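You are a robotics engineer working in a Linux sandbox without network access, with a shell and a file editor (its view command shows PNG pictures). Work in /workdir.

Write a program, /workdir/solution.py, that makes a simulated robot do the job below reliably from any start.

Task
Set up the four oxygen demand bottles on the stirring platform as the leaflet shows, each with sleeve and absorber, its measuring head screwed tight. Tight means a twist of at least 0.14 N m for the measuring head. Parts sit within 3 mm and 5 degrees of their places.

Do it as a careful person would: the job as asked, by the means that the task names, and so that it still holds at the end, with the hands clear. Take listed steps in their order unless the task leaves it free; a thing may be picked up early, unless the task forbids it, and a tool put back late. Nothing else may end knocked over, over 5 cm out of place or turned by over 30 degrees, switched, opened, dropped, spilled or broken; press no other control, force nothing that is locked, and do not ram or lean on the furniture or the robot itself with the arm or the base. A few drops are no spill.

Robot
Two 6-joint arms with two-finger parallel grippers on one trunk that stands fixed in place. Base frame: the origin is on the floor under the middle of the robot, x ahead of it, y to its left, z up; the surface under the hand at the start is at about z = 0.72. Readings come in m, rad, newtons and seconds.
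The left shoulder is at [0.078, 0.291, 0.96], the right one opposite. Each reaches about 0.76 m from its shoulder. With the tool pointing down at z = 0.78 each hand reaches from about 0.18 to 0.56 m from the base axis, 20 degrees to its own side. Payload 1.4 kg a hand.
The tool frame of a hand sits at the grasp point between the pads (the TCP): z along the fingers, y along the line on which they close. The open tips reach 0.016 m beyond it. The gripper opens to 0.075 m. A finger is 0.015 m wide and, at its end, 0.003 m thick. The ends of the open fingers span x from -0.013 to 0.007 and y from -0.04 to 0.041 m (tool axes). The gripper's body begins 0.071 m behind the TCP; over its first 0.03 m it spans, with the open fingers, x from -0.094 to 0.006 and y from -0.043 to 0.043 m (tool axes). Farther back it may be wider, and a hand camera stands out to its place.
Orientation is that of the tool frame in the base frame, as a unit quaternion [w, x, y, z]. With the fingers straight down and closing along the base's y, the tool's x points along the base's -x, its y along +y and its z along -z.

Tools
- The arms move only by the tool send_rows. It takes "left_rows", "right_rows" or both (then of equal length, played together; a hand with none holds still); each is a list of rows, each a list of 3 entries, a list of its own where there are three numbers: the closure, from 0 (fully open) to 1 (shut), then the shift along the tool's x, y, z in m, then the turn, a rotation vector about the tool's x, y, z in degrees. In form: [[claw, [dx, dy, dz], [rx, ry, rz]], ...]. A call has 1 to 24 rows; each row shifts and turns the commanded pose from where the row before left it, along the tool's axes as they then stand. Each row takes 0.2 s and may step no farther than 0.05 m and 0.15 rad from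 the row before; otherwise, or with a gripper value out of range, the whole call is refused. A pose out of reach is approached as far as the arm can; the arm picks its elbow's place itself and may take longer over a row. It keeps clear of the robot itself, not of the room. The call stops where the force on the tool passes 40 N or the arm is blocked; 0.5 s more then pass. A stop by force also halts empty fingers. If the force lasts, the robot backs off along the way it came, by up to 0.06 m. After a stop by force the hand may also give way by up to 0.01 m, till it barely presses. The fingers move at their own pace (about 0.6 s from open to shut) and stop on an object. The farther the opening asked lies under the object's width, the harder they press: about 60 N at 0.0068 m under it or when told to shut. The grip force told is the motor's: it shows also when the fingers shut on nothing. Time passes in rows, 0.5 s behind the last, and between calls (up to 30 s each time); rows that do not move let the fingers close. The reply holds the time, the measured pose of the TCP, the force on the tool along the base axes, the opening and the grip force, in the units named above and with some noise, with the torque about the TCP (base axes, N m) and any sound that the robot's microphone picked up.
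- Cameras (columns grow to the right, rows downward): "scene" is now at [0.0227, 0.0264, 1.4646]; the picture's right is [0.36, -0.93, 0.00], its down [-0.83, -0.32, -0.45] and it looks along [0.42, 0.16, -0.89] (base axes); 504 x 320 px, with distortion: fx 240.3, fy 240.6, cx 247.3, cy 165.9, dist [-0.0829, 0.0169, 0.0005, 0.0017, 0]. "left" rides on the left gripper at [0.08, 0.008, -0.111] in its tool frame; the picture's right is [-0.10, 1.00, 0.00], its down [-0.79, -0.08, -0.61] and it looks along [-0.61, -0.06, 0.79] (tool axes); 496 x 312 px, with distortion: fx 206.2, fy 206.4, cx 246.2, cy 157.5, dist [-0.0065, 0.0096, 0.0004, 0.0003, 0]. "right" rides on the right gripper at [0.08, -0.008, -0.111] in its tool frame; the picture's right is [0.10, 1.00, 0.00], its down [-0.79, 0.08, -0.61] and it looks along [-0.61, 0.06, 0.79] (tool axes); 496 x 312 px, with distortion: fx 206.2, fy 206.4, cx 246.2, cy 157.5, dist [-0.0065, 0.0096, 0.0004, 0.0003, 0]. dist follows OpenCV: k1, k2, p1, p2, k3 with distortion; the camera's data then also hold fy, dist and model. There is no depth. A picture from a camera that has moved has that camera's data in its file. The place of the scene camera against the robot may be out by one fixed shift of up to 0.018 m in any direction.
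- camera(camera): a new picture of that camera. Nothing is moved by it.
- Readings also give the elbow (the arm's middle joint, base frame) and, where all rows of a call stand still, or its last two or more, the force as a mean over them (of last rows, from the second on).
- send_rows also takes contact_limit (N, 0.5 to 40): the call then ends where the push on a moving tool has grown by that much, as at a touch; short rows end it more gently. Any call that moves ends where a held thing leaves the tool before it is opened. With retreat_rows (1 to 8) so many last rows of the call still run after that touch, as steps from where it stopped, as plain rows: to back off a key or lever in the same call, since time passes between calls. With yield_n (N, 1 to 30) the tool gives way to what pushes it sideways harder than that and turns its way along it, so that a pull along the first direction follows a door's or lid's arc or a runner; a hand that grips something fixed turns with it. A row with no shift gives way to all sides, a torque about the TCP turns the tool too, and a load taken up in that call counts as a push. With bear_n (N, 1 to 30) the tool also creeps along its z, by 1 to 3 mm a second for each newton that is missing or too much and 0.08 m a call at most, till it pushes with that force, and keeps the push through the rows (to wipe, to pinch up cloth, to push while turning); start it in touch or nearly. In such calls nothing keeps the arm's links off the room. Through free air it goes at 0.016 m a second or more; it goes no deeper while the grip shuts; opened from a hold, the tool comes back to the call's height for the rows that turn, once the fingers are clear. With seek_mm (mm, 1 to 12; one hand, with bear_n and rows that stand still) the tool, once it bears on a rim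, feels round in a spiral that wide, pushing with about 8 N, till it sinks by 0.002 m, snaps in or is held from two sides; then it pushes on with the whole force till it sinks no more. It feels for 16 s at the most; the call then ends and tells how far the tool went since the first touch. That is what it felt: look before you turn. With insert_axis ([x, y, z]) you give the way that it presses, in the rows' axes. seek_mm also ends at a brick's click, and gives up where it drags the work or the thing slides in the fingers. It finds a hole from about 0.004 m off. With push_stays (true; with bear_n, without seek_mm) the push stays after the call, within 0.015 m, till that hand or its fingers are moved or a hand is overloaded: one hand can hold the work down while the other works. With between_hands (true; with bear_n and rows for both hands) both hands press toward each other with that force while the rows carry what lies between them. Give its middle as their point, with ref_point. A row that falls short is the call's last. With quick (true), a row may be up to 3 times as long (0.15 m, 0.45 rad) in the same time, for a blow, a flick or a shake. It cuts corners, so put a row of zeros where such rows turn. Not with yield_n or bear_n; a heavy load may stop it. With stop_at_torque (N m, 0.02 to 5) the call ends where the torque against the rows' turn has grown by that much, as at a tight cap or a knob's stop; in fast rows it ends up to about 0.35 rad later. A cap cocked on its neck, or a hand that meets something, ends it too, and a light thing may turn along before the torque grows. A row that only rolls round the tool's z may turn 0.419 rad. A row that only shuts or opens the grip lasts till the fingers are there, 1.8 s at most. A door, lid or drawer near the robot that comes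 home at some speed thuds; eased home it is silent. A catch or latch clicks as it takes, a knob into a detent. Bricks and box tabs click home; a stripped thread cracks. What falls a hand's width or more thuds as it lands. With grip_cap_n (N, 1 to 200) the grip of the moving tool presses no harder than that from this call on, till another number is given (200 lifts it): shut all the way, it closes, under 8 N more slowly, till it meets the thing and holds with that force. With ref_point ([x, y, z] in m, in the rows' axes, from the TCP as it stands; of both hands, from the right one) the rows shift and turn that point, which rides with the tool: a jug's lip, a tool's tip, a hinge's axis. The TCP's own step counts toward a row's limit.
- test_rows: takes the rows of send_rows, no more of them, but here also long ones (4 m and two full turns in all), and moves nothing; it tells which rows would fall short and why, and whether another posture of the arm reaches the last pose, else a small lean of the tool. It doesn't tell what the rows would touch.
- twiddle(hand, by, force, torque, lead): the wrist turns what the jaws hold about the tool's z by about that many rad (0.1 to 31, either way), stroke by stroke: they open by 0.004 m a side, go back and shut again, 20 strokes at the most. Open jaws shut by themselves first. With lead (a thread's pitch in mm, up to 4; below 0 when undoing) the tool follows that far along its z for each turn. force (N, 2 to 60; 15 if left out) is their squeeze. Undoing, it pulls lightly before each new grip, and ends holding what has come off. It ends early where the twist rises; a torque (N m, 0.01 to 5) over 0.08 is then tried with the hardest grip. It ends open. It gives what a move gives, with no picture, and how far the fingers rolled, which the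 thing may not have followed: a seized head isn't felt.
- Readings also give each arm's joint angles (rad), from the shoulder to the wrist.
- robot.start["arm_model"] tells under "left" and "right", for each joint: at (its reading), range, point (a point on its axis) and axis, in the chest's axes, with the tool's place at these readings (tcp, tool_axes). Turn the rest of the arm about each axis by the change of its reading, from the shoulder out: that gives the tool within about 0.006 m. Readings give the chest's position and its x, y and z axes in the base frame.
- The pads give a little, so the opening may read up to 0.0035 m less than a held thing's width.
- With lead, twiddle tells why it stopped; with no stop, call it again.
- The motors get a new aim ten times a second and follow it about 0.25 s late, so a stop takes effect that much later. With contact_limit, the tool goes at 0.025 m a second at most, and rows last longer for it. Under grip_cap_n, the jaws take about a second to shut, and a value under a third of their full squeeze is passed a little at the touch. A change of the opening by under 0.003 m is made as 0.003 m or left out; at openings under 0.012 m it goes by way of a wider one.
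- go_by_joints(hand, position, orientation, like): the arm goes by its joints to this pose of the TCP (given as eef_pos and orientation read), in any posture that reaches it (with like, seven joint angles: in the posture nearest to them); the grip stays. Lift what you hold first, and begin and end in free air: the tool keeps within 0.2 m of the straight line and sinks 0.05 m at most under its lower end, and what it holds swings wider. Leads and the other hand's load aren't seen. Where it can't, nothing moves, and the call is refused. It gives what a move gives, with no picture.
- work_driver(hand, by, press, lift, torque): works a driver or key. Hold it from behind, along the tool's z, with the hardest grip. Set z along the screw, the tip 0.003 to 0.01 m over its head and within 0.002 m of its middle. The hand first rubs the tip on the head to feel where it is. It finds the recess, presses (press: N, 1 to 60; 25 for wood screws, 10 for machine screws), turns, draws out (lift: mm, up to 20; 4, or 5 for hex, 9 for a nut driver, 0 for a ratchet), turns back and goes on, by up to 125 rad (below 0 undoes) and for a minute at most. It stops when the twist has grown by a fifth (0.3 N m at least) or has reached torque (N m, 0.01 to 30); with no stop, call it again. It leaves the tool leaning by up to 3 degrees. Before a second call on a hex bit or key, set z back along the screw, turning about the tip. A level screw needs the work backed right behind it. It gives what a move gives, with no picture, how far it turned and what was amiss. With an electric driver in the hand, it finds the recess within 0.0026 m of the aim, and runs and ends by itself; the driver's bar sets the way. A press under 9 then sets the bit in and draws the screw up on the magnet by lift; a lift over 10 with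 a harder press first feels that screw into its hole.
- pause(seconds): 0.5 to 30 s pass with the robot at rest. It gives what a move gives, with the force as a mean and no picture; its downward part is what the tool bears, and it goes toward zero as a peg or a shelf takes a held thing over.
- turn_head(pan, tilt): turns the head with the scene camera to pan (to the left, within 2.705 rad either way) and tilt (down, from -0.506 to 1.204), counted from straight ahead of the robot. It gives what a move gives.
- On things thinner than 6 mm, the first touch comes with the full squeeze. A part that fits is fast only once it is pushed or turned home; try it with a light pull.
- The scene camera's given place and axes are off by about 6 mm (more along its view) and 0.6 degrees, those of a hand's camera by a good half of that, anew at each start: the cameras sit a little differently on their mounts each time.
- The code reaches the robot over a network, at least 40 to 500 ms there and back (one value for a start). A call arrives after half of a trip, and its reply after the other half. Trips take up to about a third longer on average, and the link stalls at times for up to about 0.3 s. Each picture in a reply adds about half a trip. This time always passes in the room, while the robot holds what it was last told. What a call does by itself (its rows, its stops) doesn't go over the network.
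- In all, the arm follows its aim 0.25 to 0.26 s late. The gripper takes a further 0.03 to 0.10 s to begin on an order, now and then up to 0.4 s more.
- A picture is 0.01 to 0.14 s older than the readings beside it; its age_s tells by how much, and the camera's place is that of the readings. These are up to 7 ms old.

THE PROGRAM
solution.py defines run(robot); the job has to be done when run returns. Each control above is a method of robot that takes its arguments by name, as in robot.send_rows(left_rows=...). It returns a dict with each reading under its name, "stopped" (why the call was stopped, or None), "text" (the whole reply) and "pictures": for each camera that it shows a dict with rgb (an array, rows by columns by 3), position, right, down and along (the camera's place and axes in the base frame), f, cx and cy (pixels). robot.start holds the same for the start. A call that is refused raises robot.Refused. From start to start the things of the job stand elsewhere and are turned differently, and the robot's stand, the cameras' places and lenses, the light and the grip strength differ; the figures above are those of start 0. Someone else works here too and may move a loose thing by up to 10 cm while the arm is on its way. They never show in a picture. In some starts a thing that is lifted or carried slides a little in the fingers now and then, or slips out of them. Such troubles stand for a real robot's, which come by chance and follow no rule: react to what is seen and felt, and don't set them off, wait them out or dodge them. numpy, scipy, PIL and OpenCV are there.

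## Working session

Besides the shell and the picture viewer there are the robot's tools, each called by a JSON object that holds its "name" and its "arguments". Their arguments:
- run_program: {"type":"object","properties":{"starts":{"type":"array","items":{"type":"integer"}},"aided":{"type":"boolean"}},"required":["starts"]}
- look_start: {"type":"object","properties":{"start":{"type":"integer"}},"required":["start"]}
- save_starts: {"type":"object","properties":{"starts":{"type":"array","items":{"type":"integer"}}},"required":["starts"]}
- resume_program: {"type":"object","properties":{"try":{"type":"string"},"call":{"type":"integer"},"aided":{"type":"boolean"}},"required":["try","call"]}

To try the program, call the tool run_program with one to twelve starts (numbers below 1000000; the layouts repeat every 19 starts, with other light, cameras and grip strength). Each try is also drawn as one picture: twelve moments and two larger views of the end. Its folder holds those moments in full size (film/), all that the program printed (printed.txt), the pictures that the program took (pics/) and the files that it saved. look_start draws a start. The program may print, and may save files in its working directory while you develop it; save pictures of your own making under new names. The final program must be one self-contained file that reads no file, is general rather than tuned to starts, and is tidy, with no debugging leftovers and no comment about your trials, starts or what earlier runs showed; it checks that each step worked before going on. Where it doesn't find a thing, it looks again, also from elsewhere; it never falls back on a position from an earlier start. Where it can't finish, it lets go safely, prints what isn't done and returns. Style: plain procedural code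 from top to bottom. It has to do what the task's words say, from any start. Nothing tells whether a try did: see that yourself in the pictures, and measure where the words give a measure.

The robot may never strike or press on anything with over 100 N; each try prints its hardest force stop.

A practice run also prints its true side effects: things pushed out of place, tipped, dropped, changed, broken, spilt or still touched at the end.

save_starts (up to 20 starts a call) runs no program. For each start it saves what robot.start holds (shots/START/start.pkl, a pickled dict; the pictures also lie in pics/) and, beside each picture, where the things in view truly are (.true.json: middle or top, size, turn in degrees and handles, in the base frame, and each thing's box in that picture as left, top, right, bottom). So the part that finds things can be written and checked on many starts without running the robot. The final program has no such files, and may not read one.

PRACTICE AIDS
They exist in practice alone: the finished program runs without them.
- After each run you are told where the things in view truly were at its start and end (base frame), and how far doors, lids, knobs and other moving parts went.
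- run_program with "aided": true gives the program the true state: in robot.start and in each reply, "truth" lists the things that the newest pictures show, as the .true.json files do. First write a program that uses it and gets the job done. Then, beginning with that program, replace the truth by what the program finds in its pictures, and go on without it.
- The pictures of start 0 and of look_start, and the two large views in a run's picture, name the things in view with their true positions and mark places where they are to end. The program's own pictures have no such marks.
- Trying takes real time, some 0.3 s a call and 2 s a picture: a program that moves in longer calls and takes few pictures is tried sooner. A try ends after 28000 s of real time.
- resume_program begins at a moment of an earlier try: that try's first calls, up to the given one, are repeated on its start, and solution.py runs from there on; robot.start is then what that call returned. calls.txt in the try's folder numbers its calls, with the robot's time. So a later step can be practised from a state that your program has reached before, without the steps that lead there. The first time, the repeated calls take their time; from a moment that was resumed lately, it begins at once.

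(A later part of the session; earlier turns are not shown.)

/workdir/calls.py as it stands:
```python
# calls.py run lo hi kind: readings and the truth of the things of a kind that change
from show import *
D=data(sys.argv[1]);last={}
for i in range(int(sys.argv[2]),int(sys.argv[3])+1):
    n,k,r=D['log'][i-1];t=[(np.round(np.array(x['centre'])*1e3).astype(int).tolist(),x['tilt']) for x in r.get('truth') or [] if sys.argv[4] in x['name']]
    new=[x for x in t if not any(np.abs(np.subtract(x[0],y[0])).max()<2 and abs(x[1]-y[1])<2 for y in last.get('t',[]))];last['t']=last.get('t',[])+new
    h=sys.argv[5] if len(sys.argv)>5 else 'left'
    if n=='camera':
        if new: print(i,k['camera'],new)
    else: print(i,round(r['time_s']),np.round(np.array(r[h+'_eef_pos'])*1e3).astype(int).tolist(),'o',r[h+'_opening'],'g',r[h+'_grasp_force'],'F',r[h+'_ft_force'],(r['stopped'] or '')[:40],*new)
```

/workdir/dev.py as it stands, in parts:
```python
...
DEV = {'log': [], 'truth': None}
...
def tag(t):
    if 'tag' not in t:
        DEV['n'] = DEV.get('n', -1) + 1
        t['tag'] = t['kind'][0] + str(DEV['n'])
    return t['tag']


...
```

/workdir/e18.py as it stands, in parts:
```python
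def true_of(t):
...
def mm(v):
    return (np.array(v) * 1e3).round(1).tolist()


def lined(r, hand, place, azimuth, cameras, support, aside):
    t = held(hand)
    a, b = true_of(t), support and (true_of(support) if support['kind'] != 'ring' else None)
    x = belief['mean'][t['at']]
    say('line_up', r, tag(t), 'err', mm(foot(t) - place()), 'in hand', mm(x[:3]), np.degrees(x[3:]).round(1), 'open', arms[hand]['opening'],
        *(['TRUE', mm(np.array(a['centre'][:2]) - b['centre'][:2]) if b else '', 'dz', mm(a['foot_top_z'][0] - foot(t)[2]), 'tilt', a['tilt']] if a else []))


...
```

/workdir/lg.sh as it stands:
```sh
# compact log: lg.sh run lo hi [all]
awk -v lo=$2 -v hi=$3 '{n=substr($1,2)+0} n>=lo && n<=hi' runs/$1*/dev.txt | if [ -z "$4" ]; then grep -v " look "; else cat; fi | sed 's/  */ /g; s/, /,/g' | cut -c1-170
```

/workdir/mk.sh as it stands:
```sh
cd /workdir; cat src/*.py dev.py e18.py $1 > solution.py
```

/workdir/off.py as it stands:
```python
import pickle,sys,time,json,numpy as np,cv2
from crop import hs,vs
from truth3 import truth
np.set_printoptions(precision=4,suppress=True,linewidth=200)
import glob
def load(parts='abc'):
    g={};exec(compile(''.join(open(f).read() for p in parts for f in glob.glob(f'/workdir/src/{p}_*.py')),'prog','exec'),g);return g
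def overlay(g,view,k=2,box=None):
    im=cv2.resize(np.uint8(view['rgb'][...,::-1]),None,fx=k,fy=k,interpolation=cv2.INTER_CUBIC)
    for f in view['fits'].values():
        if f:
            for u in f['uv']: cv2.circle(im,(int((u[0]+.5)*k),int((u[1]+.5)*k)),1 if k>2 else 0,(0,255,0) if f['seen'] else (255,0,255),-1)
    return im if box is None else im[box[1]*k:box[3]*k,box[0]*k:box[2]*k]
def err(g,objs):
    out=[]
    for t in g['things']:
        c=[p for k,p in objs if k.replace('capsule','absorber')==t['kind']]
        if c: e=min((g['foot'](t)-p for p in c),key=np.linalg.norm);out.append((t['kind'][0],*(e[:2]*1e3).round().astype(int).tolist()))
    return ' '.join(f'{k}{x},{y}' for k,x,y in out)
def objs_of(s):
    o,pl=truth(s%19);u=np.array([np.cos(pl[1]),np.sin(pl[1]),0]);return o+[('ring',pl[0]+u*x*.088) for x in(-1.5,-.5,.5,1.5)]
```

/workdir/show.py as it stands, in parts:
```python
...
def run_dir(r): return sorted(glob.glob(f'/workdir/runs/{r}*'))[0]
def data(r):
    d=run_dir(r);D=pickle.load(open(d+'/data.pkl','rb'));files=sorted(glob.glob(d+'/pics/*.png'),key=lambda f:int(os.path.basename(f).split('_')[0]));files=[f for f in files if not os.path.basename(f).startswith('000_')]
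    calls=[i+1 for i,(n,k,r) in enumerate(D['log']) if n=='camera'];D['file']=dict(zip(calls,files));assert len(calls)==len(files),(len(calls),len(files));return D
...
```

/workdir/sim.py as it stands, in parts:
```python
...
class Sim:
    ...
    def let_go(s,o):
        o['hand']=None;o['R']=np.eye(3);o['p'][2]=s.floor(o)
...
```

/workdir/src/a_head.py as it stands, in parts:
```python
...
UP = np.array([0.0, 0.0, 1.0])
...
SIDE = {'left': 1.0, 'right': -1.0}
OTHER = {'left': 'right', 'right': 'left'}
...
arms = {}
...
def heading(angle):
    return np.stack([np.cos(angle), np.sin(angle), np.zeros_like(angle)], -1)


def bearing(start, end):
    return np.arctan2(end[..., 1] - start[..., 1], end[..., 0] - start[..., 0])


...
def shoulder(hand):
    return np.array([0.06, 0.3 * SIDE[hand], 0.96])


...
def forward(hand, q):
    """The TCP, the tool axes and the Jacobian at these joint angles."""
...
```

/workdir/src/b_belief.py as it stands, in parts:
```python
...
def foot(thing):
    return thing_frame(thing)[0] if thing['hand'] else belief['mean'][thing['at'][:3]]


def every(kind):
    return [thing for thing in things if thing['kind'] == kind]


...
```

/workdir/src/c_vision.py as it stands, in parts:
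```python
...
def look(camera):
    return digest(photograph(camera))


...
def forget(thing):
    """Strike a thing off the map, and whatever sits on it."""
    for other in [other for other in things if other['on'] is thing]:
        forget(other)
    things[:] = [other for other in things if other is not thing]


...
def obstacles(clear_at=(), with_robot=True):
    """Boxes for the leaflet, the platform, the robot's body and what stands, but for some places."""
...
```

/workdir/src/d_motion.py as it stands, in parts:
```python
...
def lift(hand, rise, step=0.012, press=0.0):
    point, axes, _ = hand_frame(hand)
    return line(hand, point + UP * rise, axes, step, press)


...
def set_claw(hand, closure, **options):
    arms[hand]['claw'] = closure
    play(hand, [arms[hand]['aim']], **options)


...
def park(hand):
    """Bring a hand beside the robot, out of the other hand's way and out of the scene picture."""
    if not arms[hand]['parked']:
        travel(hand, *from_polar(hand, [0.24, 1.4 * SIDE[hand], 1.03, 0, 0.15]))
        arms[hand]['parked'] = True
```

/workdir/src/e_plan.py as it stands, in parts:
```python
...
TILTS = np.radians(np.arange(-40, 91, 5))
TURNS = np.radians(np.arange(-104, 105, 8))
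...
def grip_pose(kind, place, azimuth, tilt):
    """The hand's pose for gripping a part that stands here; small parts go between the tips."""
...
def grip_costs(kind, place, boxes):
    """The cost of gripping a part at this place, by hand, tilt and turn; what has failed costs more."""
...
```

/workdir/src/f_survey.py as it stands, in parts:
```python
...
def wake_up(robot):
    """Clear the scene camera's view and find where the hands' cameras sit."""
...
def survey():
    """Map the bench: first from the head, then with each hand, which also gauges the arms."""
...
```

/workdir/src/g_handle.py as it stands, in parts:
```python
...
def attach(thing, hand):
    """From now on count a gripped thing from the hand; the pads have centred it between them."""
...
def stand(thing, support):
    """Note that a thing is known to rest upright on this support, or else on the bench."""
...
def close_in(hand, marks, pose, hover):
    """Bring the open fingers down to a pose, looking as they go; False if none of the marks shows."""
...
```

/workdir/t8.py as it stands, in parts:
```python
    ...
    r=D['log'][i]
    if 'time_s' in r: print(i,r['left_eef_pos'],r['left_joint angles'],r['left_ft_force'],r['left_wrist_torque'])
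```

View /workdir/v/x.png

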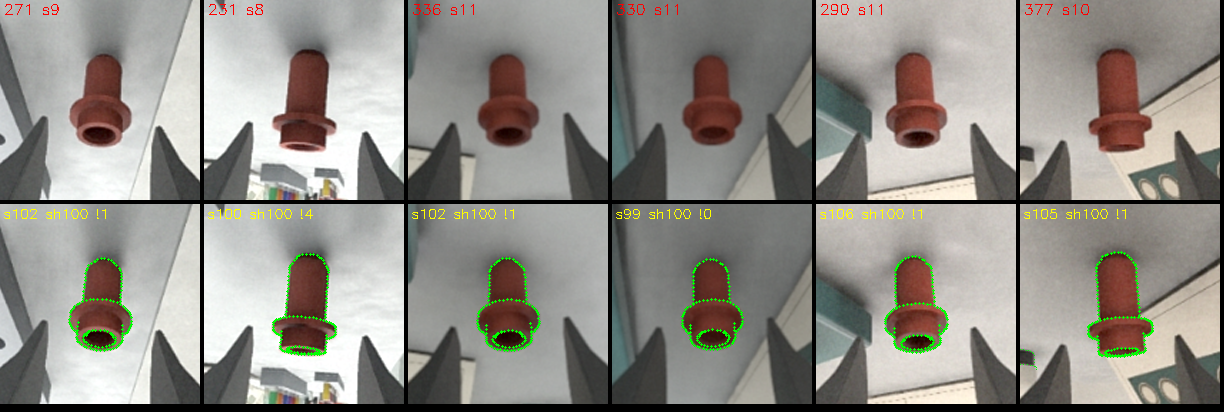

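```bash
cd /workdir; cat > e22.py <<'E'


def dev_main(robot):
    wake_up(robot)
    survey()
    rng = np.random.default_rng(int(abs(robot.start['left_eef_pos'][0]) * 1e4))
    ways = [('B', 0.04, 18.5, 200), ('D', 0.028, 25, 200), ('E', 0.027, 21, 200), ('F', 0.028, 0, 3)]
    shift = rng.integers(4)
    out = []
    for i, part in enumerate(every('sleeve')):
        name, tips, width, cap = ways[(i + shift) % 4]
        costs = grip_costs('sleeve', foot(part), obstacles([foot(part)]))
        h, t, a = np.unravel_index(costs.argmin(), costs.shape)
        hand = list(SIDE)[h]; arm = arms[hand]
        az, tilt = bearing(shoulder(hand), foot(part)) + TURNS[a], TILTS[t]
        park(OTHER[hand])
        set_claw(hand, 0.3, grip_cap_n=cap)
        for k in range(8):
            off = rng.uniform(-1, 1, 3) * [0.003, 0.002, 0.002]
            def pose():
                p, ax = grip_pose('sleeve', foot(part), az, tilt)
                return p + UP * (tips - 0.04 + off[2]) + heading(az) * off[0] + ax[:, 1] * off[1], ax
            if not close_in(hand, [part], pose, 0.045):
                out.append((name, 'unseen')); break
            t0 = true_of(part); p0 = forward(hand, arm['q'])[0]
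            set_claw(hand, 1 - width / 75)
            o1 = arm['opening'], arm['squeeze']; t1 = true_of(part)
            attach(part, hand)
            lift(hand, 0.03, 0.008)
            look(hand); t2 = true_of(part); p2 = forward(hand, arm['q'])[0]
            o2 = arm['opening'], arm['squeeze']
            ok = t2 and t2['foot_top_z'][0] > 0.735
            out.append((name, mm(off), round(np.degrees(tilt)), o1, o2, t1 and t1['tilt'], t2 and t2['tilt'], t2 and mm(np.subtract(t2['centre'], t0['centre']) - (p2 - p0)), len(DEV['log']) , tag(part)))
            if not ok:
                set_claw(hand, 0.3); forget(part); lift(hand, 0.03); break
            lift(hand, 0.7205 - t2['foot_top_z'][0], 0.004)
            let_go(hand, None)
            look(hand); t3 = true_of(part)
            if not t3 or t3['tilt'] > 10:
                out.append((name, 'fell')); forget(part); break
            stand(part, None)
    pickle.dump(out, open('out.pkl', 'wb'))
E
sh mk.sh e22.py
```

```text
(no output)
```

{"name": "run_program", "arguments": {"starts": [2005,2006,2002,1995], "aided": true}}

```text
start 2005: the program ran to its end; ended at 344 s after 309 calls; force stops 0; side effects: none; picture: runs/029_start2005/film.png
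truly, at the start (base frame, m): stirring platform middle [0.443, 0.04, 0.741], turned -92.0 degrees; oxygen demand bottle middle [0.369, 0.332, 0.782], turned -76.0 degrees; rubber sleeve middle [0.234, 0.378, 0.743], turned 138.0 degrees; absorber capsule middle [0.268, 0.003, 0.752], turned -90.0 degrees; oxygen demand bottle middle [0.61, 0.333, 0.782], turned -166.0 degrees; rubber sleeve middle [0.227, 0.482, 0.743], turned 39.0 degrees; absorber capsule middle [0.268, -0.039, 0.752], turned -90.0 degrees; oxygen demand bottle middle [0.374, 0.518, 0.782], turned -97.0 degrees; rubber sleeve middle [0.292, 0.061, 0.743], turned 124.0 degrees; absorber capsule middle [0.268, -0.081, 0.752], turned -90.0 degrees; oxygen demand bottle middle [0.486, 0.456, 0.782], turned 51.0 degrees; rubber sleeve middle [0.238, -0.223, 0.743], turned 163.0 degrees; absorber capsule middle [0.268, -0.123, 0.752], turned -90.0 degrees; measuring head middle [0.386, -0.195, 0.747], turned -80.0 degrees; measuring head middle [0.544, -0.24, 0.747], turned 35.0 degrees; measuring head middle [0.363, -0.354, 0.747], turned 88.0 degrees
truly, at the end (base frame, m): stirring platform middle [0.443, 0.04, 0.741], turned -92.0 degrees; oxygen demand bottle middle [0.369, 0.332, 0.782], turned -76.0 degrees; rubber sleeve middle [0.223, 0.374, 0.743], turned 150.0 degrees; absorber capsule middle [0.268, 0.003, 0.752], turned -90.0 degrees; oxygen demand bottle middle [0.61, 0.333, 0.782], turned -166.0 degrees; rubber sleeve middle [0.195, 0.484, 0.733], turned 79.0 degrees; absorber capsule middle [0.268, -0.039, 0.752], turned -90.0 degrees; oxygen demand bottle middle [0.374, 0.518, 0.782], turned -97.0 degrees; rubber sleeve middle [0.3, 0.035, 0.733], turned -174.0 degrees; absorber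 capsule middle [0.268, -0.081, 0.752], turned -90.0 degrees; oxygen demand bottle middle [0.486, 0.456, 0.782], turned 51.0 degrees; rubber sleeve middle [0.239, -0.255, 0.733], turned -167.0 degrees; absorber capsule middle [0.268, -0.123, 0.752], turned -90.0 degrees; measuring head middle [0.386, -0.195, 0.747], turned -80.0 degrees; measuring head middle [0.544, -0.24, 0.747], turned 35.0 degrees; measuring head middle [0.363, -0.354, 0.747], turned 88.0 degrees
calls 309 cpu 10

start 2006: the program ran to its end; ended at 450 s after 389 calls; force stops 0; side effects: none; picture: runs/029_start2006/film.png
truly, at the start (base frame, m): stirring platform middle [0.457, 0.049, 0.741], turned -83.0 degrees; oxygen demand bottle middle [0.59, 0.223, 0.782], turned -91.0 degrees; rubber sleeve middle [0.462, 0.279, 0.743], turned 37.0 degrees; absorber capsule middle [0.331, -0.1, 0.752], turned -108.0 degrees; oxygen demand bottle middle [0.375, 0.341, 0.782], turned 179.0 degrees; rubber sleeve middle [0.284, 0.313, 0.743], turned 125.0 degrees; absorber capsule middle [0.318, -0.14, 0.752], turned -108.0 degrees; oxygen demand bottle middle [0.548, 0.414, 0.782], turned 80.0 degrees; rubber sleeve middle [0.245, 0.077, 0.743], turned -76.0 degrees; absorber capsule middle [0.306, -0.18, 0.752], turned -108.0 degrees; oxygen demand bottle middle [0.343, 0.425, 0.782], turned -156.0 degrees; rubber sleeve middle [0.603, 0.006, 0.743], turned 11.0 degrees; absorber capsule middle [0.293, -0.22, 0.752], turned -108.0 degrees; measuring head middle [0.434, -0.385, 0.747], turned 49.0 degrees; measuring head middle [0.576, -0.216, 0.747], turned -54.0 degrees; measuring head middle [0.556, -0.324, 0.747], turned 7.0 degrees
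truly, at the end (base frame, m): stirring platform middle [0.457, 0.049, 0.741], turned -83.0 degrees; oxygen demand bottle middle [0.59, 0.223, 0.782], turned -91.0 degrees; rubber sleeve middle [0.456, 0.28, 0.743], turned 37.0 degrees; absorber capsule middle [0.331, -0.1, 0.752], turned -108.0 degrees; oxygen demand bottle middle [0.375, 0.341, 0.782], turned 179.0 degrees; rubber sleeve middle [0.267, 0.276, 0.743], turned 123.0 degrees; absorber capsule middle [0.318, -0.14, 0.752], turned -108.0 degrees; oxygen demand bottle middle [0.548, 0.414, 0.782], turned 80.0 degrees; rubber sleeve middle [0.222, 0.043, 0.733], turned -7.0 degrees; absorber capsule middle [0.306, -0.18, 0.752], turned -108.0 degrees; oxygen demand bottle middle [0.343, 0.425, 0.782], turned -156.0 degrees; rubber sleeve middle [0.586, -0.002, 0.743], turned 11.0 degrees; absorber capsule middle [0.293, -0.22, 0.752], turned -108.0 degrees; measuring head middle [0.434, -0.385, 0.747], turned 49.0 degrees; measuring head middle [0.576, -0.216, 0.747], turned -54.0 degrees; measuring head middle [0.556, -0.324, 0.747], turned 7.0 degrees
calls 389 cpu 12

start 2002: the program ran to its end; ended at 307 s after 249 calls; force stops 0; side effects: none; picture: runs/029_start2002/film.png
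truly, at the start (base frame, m): stirring platform middle [0.478, 0.165, 0.741], turned -90.0 degrees; oxygen demand bottle middle [0.517, 0.52, 0.782], turned 162.0 degrees; rubber sleeve middle [0.389, 0.467, 0.743], turned 131.0 degrees; absorber capsule middle [0.257, 0.129, 0.752], turned -83.0 degrees; oxygen demand bottle middle [0.524, 0.692, 0.782], turned -132.0 degrees; rubber sleeve middle [0.58, 0.196, 0.743], turned -173.0 degrees; absorber capsule middle [0.262, 0.087, 0.752], turned -83.0 degrees; oxygen demand bottle middle [0.269, 0.493, 0.782], turned 21.0 degrees; rubber sleeve middle [0.378, 0.079, 0.743], turned 120.0 degrees; absorber capsule middle [0.267, 0.045, 0.752], turned -83.0 degrees; oxygen demand bottle middle [0.641, 0.457, 0.782], turned -34.0 degrees; rubber sleeve middle [0.366, -0.087, 0.743], turned 109.0 degrees; absorber capsule middle [0.272, 0.003, 0.752], turned -83.0 degrees; measuring head middle [0.577, -0.148, 0.747], turned 73.0 degrees; measuring head middle [0.481, -0.104, 0.747], turned 151.0 degrees; measuring head middle [0.46, -0.205, 0.747], turned 46.0 degrees
truly, at the end (base frame, m): stirring platform middle [0.478, 0.165, 0.741], turned -90.0 degrees; absorber capsule middle [0.257, 0.129, 0.752], turned -83.0 degrees; oxygen demand bottle middle [0.524, 0.692, 0.782], turned -132.0 degrees; rubber sleeve middle [0.574, 0.196, 0.743], turned -180.0 degrees; absorber capsule middle [0.262, 0.087, 0.752], turned -83.0 degrees; oxygen demand bottle middle [0.269, 0.493, 0.782], turned 21.0 degrees; rubber sleeve middle [0.375, 0.079, 0.743], turned 119.0 degrees; absorber capsule middle [0.267, 0.045, 0.752], turned -83.0 degrees; oxygen demand bottle middle [0.641, 0.457, 0.782], turned -34.0 degrees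; rubber sleeve middle [0.363, -0.084, 0.743], turned 109.0 degrees; absorber capsule middle [0.272, 0.003, 0.752], turned -83.0 degrees; measuring head middle [0.577, -0.148, 0.747], turned 73.0 degrees; measuring head middle [0.481, -0.104, 0.747], turned 151.0 degrees; measuring head middle [0.46, -0.205, 0.747], turned 46.0 degrees; measuring head middle [0.297, -0.224, 0.747], turned -32.0 degrees; oxygen demand leaflet middle [0.728, 0.179, 0.853], turned -89.0 degrees
calls 249 cpu 10

start 1995: the program ran to its end; ended at 404 s after 344 calls; force stops 0; side effects: none; picture: runs/029_start1995/film.png
truly, at the start (base frame, m): stirring platform middle [0.564, 0.13, 0.741], turned -86.0 degrees; oxygen demand bottle middle [0.642, 0.442, 0.782], turned 9.0 degrees; rubber sleeve middle [0.463, 0.381, 0.743], turned -30.0 degrees; absorber capsule middle [0.38, 0.062, 0.752], turned -62.0 degrees; oxygen demand bottle middle [0.633, 0.61, 0.782], turned 112.0 degrees; rubber sleeve middle [0.517, 0.396, 0.743], turned -96.0 degrees; absorber capsule middle [0.399, 0.025, 0.752], turned -62.0 degrees; oxygen demand bottle middle [0.502, 0.515, 0.782], turned -10.0 degrees; rubber sleeve middle [0.608, 0.364, 0.743], turned -72.0 degrees; absorber capsule middle [0.419, -0.012, 0.752], turned -62.0 degrees; oxygen demand bottle middle [0.364, 0.433, 0.782], turned 98.0 degrees; rubber sleeve middle [0.486, -0.123, 0.743], turned 152.0 degrees; absorber capsule middle [0.438, -0.049, 0.752], turned -62.0 degrees; measuring head middle [0.31, -0.121, 0.747], turned 170.0 degrees; measuring head middle [0.362, -0.212, 0.747], turned -86.0 degrees; measuring head middle [0.757, -0.218, 0.747], turned 129.0 degrees
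truly, at the end (base frame, m): stirring platform middle [0.564, 0.13, 0.741], turned -86.0 degrees; oxygen demand bottle middle [0.642, 0.442, 0.782], turned 9.0 degrees; rubber sleeve middle [0.43, 0.375, 0.743], turned -24.0 degrees; absorber capsule middle [0.38, 0.062, 0.752], turned -62.0 degrees; oxygen demand bottle middle [0.633, 0.61, 0.782], turned 112.0 degrees; rubber sleeve middle [0.49, 0.391, 0.743], turned -95.0 degrees; absorber capsule middle [0.399, 0.025, 0.752], turned -62.0 degrees; oxygen demand bottle middle [0.502, 0.515, 0.782], turned -10.0 degrees; rubber sleeve middle [0.603, 0.362, 0.743], turned -73.0 degrees; oxygen demand bottle middle [0.364, 0.433, 0.782], turned 98.0 degrees; rubber sleeve middle [0.485, -0.123, 0.743], turned 152.0 degrees; absorber capsule middle [0.438, -0.049, 0.752], turned -62.0 degrees; measuring head middle [0.31, -0.121, 0.747], turned 170.0 degrees; measuring head middle [0.362, -0.212, 0.747], turned -86.0 degrees; measuring head middle [0.757, -0.218, 0.747], turned 129.0 degrees; measuring head middle [0.632, -0.14, 0.747], turned -159.0 degrees
calls 344 cpu 14
```

```bash
cd /workdir; python3 - <<'E'
import pickle,glob
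R=[]
for f in sorted(glob.glob('runs/029*/out.pkl')):
    for o in pickle.load(open(f,'rb')): R.append((o[0],f[14:18])+tuple(o[1:]))
for o in sorted(R,key=lambda o:o[0]):
    if len(o)<4: print(*o);continue
    n,s,off,tilt,o1,o2,t1,t2,d,c,tag=o
    print(n,s,c,' '.join('%+.0f'%x for x in off),'t%d'%tilt,'%.1f/%.1f'%(o1[0]*1e3,o1[1]),'%.1f/%.1f'%(o2[0]*1e3,o2[1]),t1,t2,d and '%.0f,%.0f'%(( d[0]**2+d[1]**2)**.5,d[2]))
E
```

```text
B 1995 37 +1 +2 -2 t25 16.5/1.6 18.2/0.1 3 0 1,-25
B 2002 230 -3 +1 -0 t30 18.9/1.0 18.9/1.3 1 1 1,-1
B 2002 247 +2 +0 -1 t30 16.7/3.3 19.8/0.0 10 0 1,-24
B 2005 130 +2 -1 +0 t-15 17.1/4.1 17.1/4.1 1 1 2,-0
B 2005 148 +0 -1 -2 t-15 18.5/0.9 18.5/1.5 3 3 0,-8
B 2005 163 +2 -2 +1 t-15 18.5/1.4 18.5/1.1 3 2 2,-6
B 2005 176 +2 -1 +1 t-15 18.5/2.3 18.5/0.1 1 1 1,-5
B 2005 193 -2 -1 +0 t-15 18.5/0.4 18.5/0.2 2 2 2,-1
B 2005 212 -1 -1 -1 t-15 18.5/0.9 18.5/0.9 1 1 1,-6
B 2005 227 -1 -1 +2 t-15 18.5/0.1 18.5/0.1 2 5 2,-29
B 2006 190 -0 +2 -0 t40 18.2/0.2 18.2/0.8 1 1 1,-2
B 2006 212 -2 +2 +2 t40 18.2/0.6 18.2/1.5 2 2 1,-0
B 2006 228 -2 +1 -0 t40 18.4/0.7 18.4/1.2 1 1 3,-1
B 2006 245 +2 +0 +2 t40 18.6/1.0 18.6/1.1 0 1 1,-1
B 2006 266 -3 +1 +0 t40 18.6/0.7 18.6/0.9 1 1 1,-1
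B 2006 282 -2 +1 -1 t40 18.6/0.6 18.6/0.9 2 2 2,-1
B 2006 297 +1 -2 +0 t40 18.8/0.5 18.8/0.5 1 4 1,-0
B 2006 321 +2 +2 +1 t40 17.5/1.1 17.5/1.2 2 3 1,-0
D 1995 52 -1 +1 +1 t35 25.3/1.5 25.0/0.7 1 2 1,-1
D 1995 71 +2 +0 -1 t35 25.3/0.1 25.3/0.2 0 0 1,-6
D 2002 44 -1 +1 -1 t25 25.1/0.4 25.1/0.0 2 2 1,-0
D 2002 60 +1 +1 -1 t25 25.4/1.4 25.4/0.8 1 1 1,-9
D 2005 241 -1 +1 -2 t-10 22.0/1.0 25.2/0.0 1 1 1,-7
D 2005 253 -3 -1 -0 t-10 25.2/0.4 25.2/1.6 1 1 1,-7
D 2005 267 -2 -1 +1 t-10 25.2/0.9 25.2/1.7 2 1 1,-7
D 2005 285 -0 +1 -0 t-10 25.2/1.2 25.5/2.8 0 0 1,-7
D 2005 304 -2 -0 +2 t-10 24.8/0.4 24.8/0.2 2 1 2,-7
D 2005 fell
D 2006 337 +0 +0 +1 t10 23.8/1.4 23.9/1.9 1 0 1,-7
D 2006 354 +0 +1 +1 t10 24.7/1.0 24.9/1.0 1 1 1,-8
D 2006 fell
E 1995 83 -3 -1 +1 t20 21.3/2.0 21.3/1.5 2 2 1,0
E 1995 98 -2 +1 +1 t20 19.5/3.0 19.5/2.4 0 1 1,-0
E 1995 114 -1 +0 +0 t20 21.0/2.0 21.0/2.5 1 1 0,-0
E 1995 134 +1 +1 +0 t20 21.0/1.9 21.3/2.0 3 3 1,-0
E 1995 149 +1 +0 +2 t20 20.8/2.1 21.0/1.7 1 0 1,-1
E 1995 163 +0 +2 +1 t20 21.5/2.3 21.5/1.3 2 2 1,-1
E 1995 179 -2 +1 -1 t20 19.5/2.0 19.5/2.3 0 0 1,0
E 1995 199 -3 -0 -1 t20 20.8/1.8 20.8/1.8 1 1 1,-1
E 2002 73 +3 -1 -0 t25 19.2/2.8 19.2/2.5 2 2 1,-0
E 2002 86 +1 +1 +0 t25 19.2/2.5 20.8/0.1 0 0 2,-27
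E 2005 38 +1 -0 -1 t-20 21.3/1.7 21.3/1.9 1 1 0,-0
E 2005 62 -1 +1 +1 t-20 20.3/2.4 20.3/2.4 2 2 2,-0
E 2005 80 -1 -0 +1 t-20 21.0/0.0 21.3/1.5 0 0 1,-1
E 2005 93 +2 +1 +1 t-20 19.2/2.3 20.6/0.0 2 None None
E 2006 375 -2 +1 +0 t30 21.1/2.1 21.1/1.8 0 1 1,-0
E 2006 387 +1 -0 -0 t30 14.4/14.8 21.3/0.0 0 0 1,-28
F 1995 219 +2 +1 +0 t25 19.5/1.9 19.5/2.4 0 1 2,-2
F 1995 231 +2 -1 -0 t25 17.0/5.3 17.0/5.2 1 1 0,-0
F 1995 244 -1 +1 +1 t25 18.2/4.3 18.2/4.4 1 1 1,1
F 1995 260 -1 +2 +0 t25 17.5/4.0 17.5/4.7 2 2 2,-0
F 1995 276 -0 -2 +2 t25 17.7/4.5 17.7/4.4 1 1 2,-0
F 1995 300 +1 +1 -2 t25 17.0/5.6 17.0/5.4 2 1 1,-1
F 1995 318 +1 -1 +0 t25 19.0/3.0 19.0/3.3 3 4 2,-1
F 1995 339 +2 -2 +1 t25 17.3/5.2 17.3/5.0 3 3 1,-0
F 2002 105 +3 +0 -1 t25 20.5/2.4 18.0/4.0 0 1 2,-1
F 2002 119 +2 +1 +2 t25 17.4/4.6 17.4/4.3 1 1 2,-0
F 2002 135 -1 +0 +1 t25 17.7/5.0 17.7/3.9 2 2 0,0
F 2002 148 -3 +0 -0 t25 17.4/4.6 17.0/5.1 0 0 0,1
F 2002 162 +2 +0 +0 t25 16.7/5.4 16.7/5.8 0 1 1,-0
F 2002 180 -2 +1 -2 t25 17.7/3.4 17.7/3.7 0 0 1,-1
F 2002 200 -3 -0 -1 t25 17.0/4.7 17.0/4.0 1 1 1,-1
F 2002 213 -1 -2 -0 t25 16.7/5.3 16.7/5.4 4 4 3,1
F 2005 110 +3 +1 -0 t25 18.2/4.2 18.2/4.3 4 4 4,-1
F 2005 fell
F 2006 48 -0 +1 -0 t45 17.5/4.9 17.5/5.3 4 4 2,-1
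F 2006 64 -1 +1 -1 t45 17.1/5.3 17.1/5.2 3 3 2,-5
F 2006 85 +0 +1 -1 t45 19.2/3.1 19.2/3.1 0 0 2,-3
F 2006 100 +0 +2 +2 t45 16.9/5.5 16.9/6.0 2 2 1,1
F 2006 120 -1 +1 -1 t45 18.2/4.0 18.2/4.1 3 3 2,-1
F 2006 136 +1 +1 -1 t45 19.2/3.0 19.2/2.8 1 1 4,-2
F 2006 155 -1 -1 +2 t45 19.4/3.0 19.2/2.9 0 0 1,-2
F 2006 170 -1 +1 -0 t45 17.1/5.7 16.9/5.0 2 3 2,-2
```

```bash
cd /workdir; python3 - <<'E'
import pickle,glob,re,numpy as np
R=[]
for d in sorted(glob.glob('runs/028*')):
    D=pickle.load(open(d+'/data.pkl','rb'));kind=None
    for l in open(d+'/dev.txt'):
        w=l.split();n=int(w[0][1:])
        if w[1]=='CARRY': kind=w[2][0];hand='left' if ' left ' in l else 'right'
        if w[1]=='lower' and kind=='s':
            r=D['log'][n-1][2];s=[x for x in r['truth'] if 'sleeve' in x['name'] and np.hypot(*(np.array(x['centre'])-r[hand+'_eef_pos'])[:2])<.03]
            if s: R.append((s[0]['foot_top_z'][0],r[hand+'_opening']))
print(' '.join('%d:%.0f'%(z*1e3,o*1e3) for z,o in sorted(R)))
E
```

```text
839:13 839:20 839:20 839:20 839:20 839:20 839:20 839:20 839:20 839:20 839:20 839:20 839:20 839:20 839:20 839:20 839:20 839:20 839:20 839:20 839:20 839:20 839:20 839:20 839:20 839:20 839:21 839:21 839:21 839:21 839:21 839:21 839:21 839:28 840:20 840:21 840:21 841:20 841:20 842:20 860:15 861:15 861:15 862:13 862:15 862:15 862:15 862:16 862:20 863:15 863:15 863:15 863:15 864:13 864:15 864:15 864:15 864:15 864:15 864:20 865:13 865:14 865:15 865:15 865:15 865:15 865:15 865:15 865:15 865:15 866:15 866:15 866:15 866:15 866:16 866:20 867:15 867:15 867:15 867:15
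```

```bash
cd /workdir; python3 calls.py 026_start5 244 250 sleeve left | cut -c1-150; sh lg.sh 026_start5 244 252; python3 - <<'E'
import pickle,glob,re,numpy as np
for d in sorted(glob.glob('runs/028*')):
    D=pickle.load(open(d+'/data.pkl','rb'));kind=None
    for l in open(d+'/dev.txt'):
        w=l.split();n=int(w[0][1:])
        if w[1]=='CARRY': kind=w[2][0];hand='left' if ' left ' in l else 'right'
        if w[1]=='lower' and kind=='s':
            r=D['log'][n-1][2];s=[x for x in r['truth'] if 'sleeve' in x['name'] and np.hypot(*(np.array(x['centre'])-r[hand+'_eef_pos'])[:2])<.03]
            if s and (s[0]['foot_top_z'][0]>.85 and r[hand+'_opening']>.018 or r[hand+'_opening']>.025 or s[0]['foot_top_z'][0]<.85 and r[hand+'_opening']<.018): print(d,n,hand,r[hand+'_opening'],s[0]['foot_top_z'])
E
python3 calls.py 028_start1997 372 380 sleeve left | cut -c1-170
```

```text
244 448 [479, 147, 930] o 0.016 g 5.9 F [-0.5, 0.0, -0.9]  ([651, 465, 743], 0) ([481, 145, 901], 0) ([487, 59, 862], 0) ([586, 330, 743], 0)
247 452 [479, 148, 916] o 0.016 g 5.8 F [0.2, -0.2, 1.4]  ([481, 146, 888], 1)
248 454 [479, 147, 906] o 0.0 g 0.0 F [0.3, 0.8, -1.0] stopped in row 4 (left hand): the held t ([482, 146, 862], 0)
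249 457 [480, 148, 903] o 0.0 g 0.0 F [-0.3, -0.3, 1.2] 
250 460 [481, 147, 898] o 0.0 g 0.1 F [-2.9, 1.3, 1.0] 
#246 line_up True s9 err [0.4,-0.5,1.7] in hand [5.8,0.0,-54.5] [-0.1 -0.4] open 0.016 TRUE [-1.0,-1.0] dz -0.1 tilt 0
#247 lower True [0.0,0.2,1.4]
#248 >> ['stopped in row 4 (left hand): the held thing left the tool; the commanded pose is now the measured one']
#250 lower False [2.7,-0.6,9.4]
#251 RECOVER s9
runs/028_start1997 396 left 0.0275 [0.839, 0.885]
runs/028_start1999 215 right 0.0205 [0.864, 0.911]
runs/028_start2002 373 left 0.0133 [0.839, 0.885]
runs/028_start2005 244 left 0.0203 [0.862, 0.911]
runs/028_start2007 327 left 0.0199 [0.866, 0.912]
372 634 [696, 313, 786] o 0.0522 g 0.0 F [-6.7, 0.3, 0.8]  ([699, 316, 743], 0) ([626, 102, 862], 0) ([603, 17, 862], 0) ([580, -68, 862], 0)
374 636 [695, 316, 783] o 0.0522 g 0.0 F [-7.8, 0.3, 0.5] 
375 637 [697, 316, 785] o 0.0522 g 0.1 F [4.7, 0.0, -0.8] 
376 638 [696, 317, 784] o 0.0147 g 10.0 F [1.5, 0.1, 0.1] stopped in row 1 (left hand): the held t ([701, 316, 743], 3)
377 640 [695, 316, 823] o 0.0147 g 9.9 F [6.4, 0.7, -2.0]  ([699, 316, 782], 3)
378 644 [644, 185, 963] o 0.0147 g 9.2 F [7.6, -1.2, 2.2]  ([658, 189, 936], 1)
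379 645 [641, 186, 958] o 0.0147 g 9.2 F [6.3, -0.5, 2.5]  ([648, 191, 917], 2)
380 650 [641, 186, 958] o 0.0147 g 10.0 F [5.6, -0.9, 2.3] 
```

```bash
cd /workdir; sh lg.sh 028_start2002 1135 1171 | cut -c1-140;  python3 calls.py 028_start2002 1146 1171 head right | cut -c1-210; sh lg.sh 028_start2002 570 582 all | cut -c1-140;
```

```text
#1139 SCREWED True h20 -0.2
#1139 CARRY h5 [ 0.4556 -0.2013 0.7199] b12 right [40. 14. 54.] 0.3
#1151 close_in True right h5 [-0.6,-0.2,-0.7]
#1153 >> ['stopped in row 7 (right hand): the held thing left the tool; the commanded pose is now the measured one']
#1153 take True h5 open 0.0164 0.0
#1155 RECOVER h5
#1160 new h21 [ 0.46 -0.205 0.72 ]
#1160 CARRY h21 [ 0.46 -0.205 0.72 ] b12 right [45. 13. 78.] 1.1
#1168 close_in True right h21 [-0.0,-0.3,1.2]
#1170 take True h21 open 0.0508 35.8
#1171 >> ['stopped in row 4 (right hand): the held thing left the tool; the commanded pose is now the measured one']
#1171 TRAVEL FAILED right [0.4736 0.1259 0.9509] [ 0.4246 -0.2087 0.8496]
1146 1728 [459, -200, 765] o 0.075 g 0.1 F [-2.9, -1.0, 1.4]  ([577, -148, 747], 0) ([479, 208, 886], 0) ([460, -205, 747], 0) ([477, 296, 886], 0)
1147 1729 [462, -200, 766] o 0.075 g 0.2 F [-3.4, -0.6, 0.4] 
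1149 1730 [462, -200, 766] o 0.075 g 0.1 F [-3.0, -1.2, 0.7] 
1150 1731 [462, -200, 765] o 0.075 g 0.0 F [-2.4, -0.1, 1.6] 
1151 1732 [460, -200, 764] o 0.075 g 0.1 F [-1.6, -0.4, 1.4] 
1152 1734 [460, -199, 764] o 0.0512 g 36.0 F [-1.9, -0.6, 2.5] 
1153 1736 [462, -198, 812] o 0.0164 g 0.0 F [-0.6, -0.6, 0.4] stopped in row 7 (right hand): the held 
1154 1742 [332, -14, 964] o 0.0 g 40.2 F [-3.2, -3.3, -0.8] 
1155 1745 [474, 136, 967] o 0.0 g 40.6 F [-4.2, -4.4, -1.9] 
1156 1747 [474, 137, 967] o 0.075 g 0.2 F [-3.2, -3.0, -1.3] 
1157 1748 [472, 135, 1012] o 0.075 g 0.0 F [-7.1, -7.7, -4.0] 
1158 1754 [421, -480, 1023] o 0.075 g 0.0 F [-0.1, -0.3, -1.5] 
1159 1757 [94, -556, 1033] o 0.075 g 0.0 F [1.4, -1.7, 3.0] 
1161 1758 [94, -555, 1033] o 0.075 g 0.1 F [0.6, -1.8, 1.3] 
1162 1763 [466, -202, 818] o 0.075 g 0.0 F [0.1, -0.6, 1.9] 
1164 1765 [461, -200, 815] o 0.075 g 0.1 F [3.0, -0.5, -3.9] 
1165 1766 [458, -199, 767] o 0.075 g 0.0 F [0.0, 0.3, 2.5] 
1166 1767 [461, -199, 768] o 0.075 g 0.1 F [0.4, -0.3, 1.1] 
1168 1769 [459, -200, 767] o 0.075 g 0.1 F [-0.8, -0.5, 0.8] 
1169 1770 [459, -200, 767] o 0.0508 g 36.1 F [-0.5, -0.8, 1.4]  ([460, -207, 747], 0)
1170 1772 [459, -200, 812] o 0.0508 g 35.8 F [0.9, 0.2, -3.3]  ([459, -206, 790], 0)
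1171 1775 [431, -207, 861] o 0.0 g 15.1 F [-0.2, 0.1, 0.2] stopped in row 4 (right hand): the held  ([466, -209, 747], 0)
#570 look right ok r0 r1 r2 s8 s9 s10 s11 b12 b13 b14 b15 a16 a17 a18 a19
#571 look left ok h4 h5 h6 h7 s8 s10 b12 b14 a18 a19
#571 seated True a19 [0.3,-0.1,0.0] [0. 0.] TRUE 0.843 0
#571 CARRY h6 [ 0.4785 -0.0998 0.7196] b13 left [ 35. -44. 1.] 0.3
#577 look left UNTRUSTED H5 H6 h7
#578 look left UNTRUSTED H5 H6 h7
#578 close_in False left h6 [-0.5,-2.5,51.3]
#578 take False h6 open 0.075 0.0
#578 RECOVER h6
#582 look scene ok r0 r1 r2 r3 h4 h5 H6 h7 s8 s9 s10 s11 b12 b13 b14 b15 a16 a17 a18 a19
#582 new h20 [ 0.42 -0.12 0.72]
#582 CARRY h4 [ 0.2931 -0.2213 0.7201] b13 left [ 35. -66. 1.] 0.3
```

```bash
cd /workdir; sh lg.sh 028_start1997 700 1100 | grep -v ">>" | cut -c1-110 | head -75; grep -m1 "#720 >>" runs/028_start1997/dev.txt | cut -c1-400
```

```text
#700 lower True [-0.4,0.8,2.2]
#700 let_go 0.0506 34.2
#705 seated True h4 [1.0,-0.6,0.0] [0. 0.] TRUE 0.867 0
#705 strokes ('left',array([ 60.,45.,-67.]))
#714 close_in True left h4 [0.3,-0.3,0.4]
#718 turn l -67 -67.9 T 0.06 0.0 Fz 5.8
#728 regrip True slack 7.1 TRUE 0.866 yaw 237.0 -140.0 tilt 0 0
#732 turn l -67 -67.5 T 0.03 0.01 Fz 9.0
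#740 regrip True slack 5.8 TRUE 0.865 yaw 130.0 -145.0 tilt 0 0
#744 turn l -67 -68.6 T 0.07 0.0 Fz 10.6
#749 regrip True slack 4.3 TRUE 0.863 yaw 21.0 -149.0 tilt 0 0
#753 turn l -67 -67.3 T 0.06 0.01 Fz 7.1
#760 regrip True slack 3.5 TRUE 0.862 yaw 273.0 -149.0 tilt 0 0
#764 turn l -67 -67.1 T 0.06 -0.02 Fz 7.2
#782 regrip True slack 2.2 TRUE 0.861 yaw 165.0 -149.0 tilt 0 0
#786 turn l -67 -67.2 T 0.08 0.0 Fz 11.3
#791 regrip True slack 0.9 TRUE 0.86 yaw 56.0 -146.0 tilt 0 0
#795 turn l -67 -66.9 T 0.08 0.05 Fz 6.9
#799 tightening ('right',array([ 90.,56.,32.,-75.,78.]))
#813 close_in True left b15 [0.5,-0.2,0.8]
#836 close_in True right h4 [-0.4,0.1,-2.9]
#838 turn r 52 52.3 T 0.25 -0.12 Fz -3.3
#839 turn r 49 49.2 T 0.19 -0.12 Fz -1.9
#840 turn r 45 46.0 T 0.3 -0.2 Fz -2.0
#841 turn r 42 42.8 T 0.29 -0.24 Fz -3.0
#842 turn r 38 39.6 T 0.36 -0.39 Fz 0.7
#843 turn r 35 37.1 T 0.5 -0.44 Fz 0.5
#844 turn r 32 35.0 T 0.96 -0.82 Fz 0.4
#851 strokes ('left',array([ 55.,44.,-68.]))
#871 close_in True left h4 [0.2,0.1,1.2]
#875 turn l -68 -67.4 T 0.18 -0.07 Fz 8.1
#886 regrip True slack 0.3 TRUE 0.859 yaw 349.0 39.0 tilt 0 0
#890 turn l -68 -67.0 T 0.19 -0.05 Fz 7.2
#894 tightening ('right',array([ 90.,55.,31.,-76.,78.]))
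#908 close_in True left b15 [0.4,-0.1,-1.0]
#924 close_in True right h4 [0.5,0.1,-0.8]
#926 turn r 52 54.4 T 0.7 -0.63 Fz -1.1
#933 SCREWED True h4 1.4
#933 CARRY h6 [ 0.5348 -0.2174 0.7197] b12 left [ 55. -47. 20.] 1.6
#953 close_in True left h6 [0.9,0.4,0.5]
#955 take True h6 open 0.0509 32.8
#975 line_up True h6 err [-0.8,1.5,-1.2] in hand [1.3,-0.3,-39.8] [0.1 0.5] open 0.0509 TRUE [0.0,2.0] dz -0.4
#991 line_up True h6 err [-0.3,0.3,0.0] in hand [1.2,-0.4,-39.8] [0.1 0.6] open 0.0509 TRUE [0.0,1.0] dz -0.6 
#992 lower True [-2.2,0.0,-0.6]
#993 lower True [-2.2,0.1,2.5]
#993 let_go 0.0509 32.9
#998 seated True h6 [-1.3,-0.0,0.0] [0. 0.] TRUE 0.867 0
#998 strokes ('left',array([ 45.,28.,-60.]))
#1015 close_in True left h6 [-0.3,-0.1,-1.1]
#1018 turn l -60 -59.7 T 0.12 0.0 Fz 9.2
#1022 regrip True slack 8.6 TRUE 0.865 yaw 86.0 -42.0 tilt 2 2
#1025 turn l -60 -59.8 T 0.12 0.01 Fz 6.7
#1029 regrip True slack 7.7 TRUE 0.864 yaw 1.0 -41.0 tilt 3 3
#1032 turn l -60 -59.8 T 0.11 -0.01 Fz 6.6
#1036 regrip False slack 6.7 TRUE 0.863 yaw 275.0 -41.0 tilt 5 5
#1039 turn l -60 -60.0 T 0.11 -0.02 Fz 6.4
#1043 regrip True slack 6.0 TRUE 0.863 yaw 195.0 -40.0 tilt 3 3
#1046 turn l -60 -60.2 T 0.07 0.02 Fz 6.2
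#1050 regrip True slack 5.1 TRUE 0.862 yaw 110.0 -36.0 tilt 4 4
#1053 turn l -60 -60.0 T 0.09 -0.02 Fz 6.8
#1057 regrip True slack 4.4 TRUE 0.861 yaw 26.0 -35.0 tilt 4 4
#1060 turn l -60 -60.4 T 0.1 0.02 Fz 5.3
#1064 regrip True slack 4.0 TRUE 0.859 yaw 301.0 -34.0 tilt 5 5
#1067 turn l -60 -60.1 T 0.1 0.02 Fz 6.3
#1071 regrip True slack 3.1 TRUE 0.858 yaw 218.0 -34.0 tilt 6 6
#1074 turn l -60 -60.2 T 0.17 0.01 Fz 5.3
#1078 tightening ('left',array([ 40.,-27.,-51.,-4.,82.]))
#1086 close_in False right b12 [-3.5,2.8,116.5]
#1086 strokes ('left',array([70.,45.,-3.]))
#1094 close_in False left h6 [-12.0,6.1,23.8]
#1094 strokes ('left',array([ 65.,45.,-11.]))
#1098 close_in False left h6 [-12.2,1.9,22.9]
#1098 SCREWED False h6 1.8
#1098 CARRY h5 [ 0.7134 -0.2327 0.719 ] b14 right [50. 6. 38.] 0.5
#720 >> ["left hand out of reach, approached as far as the arm can: row 1 (row 1: the arm can't take that pose from this posture; short by 0.0 m and 0.052 rad)"]
```

```bash
cd /workdir; cat > tr.py <<'E'
# tr.py run lo hi x y hand: readings and the truth of what stands near x, y (mm)
from show import *
D=pickle.load(open(run_dir(sys.argv[1])+'/data.pkl','rb'));p=np.array([float(sys.argv[4]),float(sys.argv[5])])/1e3;h=sys.argv[6];last=None
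for i in range(int(sys.argv[2]),int(sys.argv[3])+1):
    n,k,r=D['log'][i-1]
    t=' '.join('%s %d,%d,%d t%d'%(x['name'].split()[-1][0],*np.round((np.array(x['centre'])-[*p,0])*1e3),x['tilt']) for x in r.get('truth') or [] if np.hypot(*(x['centre'][:2]-p))<.04 and x['name'].split()[-1] in('head','bottle'))
    if n=='camera': print(i,'cam',t if t!=last else '')
    else: print(i,'%d,%d,%d'%tuple(np.round((np.array(r[h+'_eef_pos'])-[*p,0])*1e3)),'o%.0f'%(r[h+'_opening']*1e3),'F%.0f,%.0f,%.0f'%tuple(r[h+'_ft_force']),t if t!=last else '',(r['stopped'] or '')[:40])
    last=t
E
python3 tr.py 028_start1997 1012 1052 626 102 left
```

```text
1012 -7,-5,911 o68 F-7,5,-1 b -2,0,810 t0 h -2,0,894 t0 
1013 -4,-6,912 o68 F4,-4,1  
1014 cam 
1015 -3,-9,914 o68 F-6,5,-2  
1016 -3,-10,914 o50 F4,-2,2 b -2,0,811 t0 h -2,1,894 t0 
1017 -6,-12,910 o50 F-1,0,8 b -2,0,811 t1 h -3,0,894 t1 
1018 -9,-6,910 o50 F-7,2,9 b -3,0,811 t1 h -4,0,893 t1 
1019 -9,-6,913 o50 F-8,2,1  
1020 -9,-5,912 o63 F4,-0,0 b -2,0,810 t0 h -2,0,893 t0 
1021 -15,-3,884 o63 F-6,4,0 b -1,2,812 t2 h -1,6,894 t2 
1022 cam 
1023 -12,-4,886 o50 F-4,3,-0 b -2,4,812 t3 h -2,8,894 t3 
1024 -14,-6,880 o49 F2,-3,13 b -3,4,811 t2 h -5,7,894 t2 
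1025 -9,2,882 o49 F-1,-1,7 b -2,0,811 t2 h 0,-3,893 t2 
1026 -10,2,885 o49 F-9,1,0 b -2,0,811 t1 h -2,-1,893 t1 
1027 -16,4,884 o63 F-5,0,1 b -3,1,810 t0 h -3,1,892 t0 
1028 -15,-2,885 o63 F-9,6,-0 b -1,4,812 t3 h -1,8,893 t3 
1029 cam b -1,4,812 t3 h -1,7,893 t3
1030 -13,-3,886 o51 F-3,2,0 b -3,5,812 t3 h -4,9,893 t3 
1031 -16,-4,880 o50 F1,-2,12 b -4,4,812 t3 h -6,8,893 t3 
1032 -9,7,882 o50 F-6,0,7 b -1,1,811 t1 h 0,1,892 t1 
1033 -10,4,885 o50 F-0,-0,0 b -2,1,811 t1 h 0,2,892 t1 
1034 -19,6,880 o64 F-5,0,1 b -3,1,810 t0 h -3,1,891 t0 
1035 -14,1,884 o64 F-8,5,0 b 2,6,813 t6 h 5,12,893 t6 
1036 cam b 1,6,813 t5 h 5,12,893 t5
1037 -11,-2,886 o49 F0,0,2 b 1,7,813 t6 h 5,15,893 t6 
1038 -15,-4,879 o49 F1,-4,15 b 0,6,812 t5 h 1,12,893 t5 
1039 -7,6,882 o49 F-4,-0,6 b 1,-1,812 t5 h 6,-5,892 t5 
1040 -9,5,885 o49 F-8,1,0 b 0,-1,812 t4 h 5,-4,892 t4 
1041 -17,7,881 o64 F-6,2,2 b -3,1,810 t0 h -3,1,890 t0 
1042 -13,0,883 o64 F-11,5,-1 b 0,4,812 t3 h 0,8,891 t3 
1043 cam b -1,4,812 t3 h 0,8,891 t3
1044 -10,-1,884 o51 F-2,1,-0 b -2,5,812 t4 h -2,10,892 t4 
1045 -11,-2,878 o50 F-0,-1,13 b -2,5,812 t3 h -3,10,891 t3 
1046 -9,5,879 o50 F-1,-0,6 b -2,1,811 t1 h -1,1,890 t1 
1047 -12,5,883 o50 F-8,2,-0 b -4,2,811 t1 h -4,4,890 t1 
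1048 -20,7,876 o64 F-6,1,1 b -3,1,810 t0 h -3,1,889 t0 
1049 -13,1,882 o64 F-7,4,-1 b 0,4,812 t4 h 0,9,891 t4 
1050 cam 
1051 -11,0,884 o51 F3,-2,2 b -2,6,812 t5 h -2,13,891 t5 
1052 -13,-3,878 o50 F3,-4,13 b -3,4,812 t3 h -5,8,890 t3 
```

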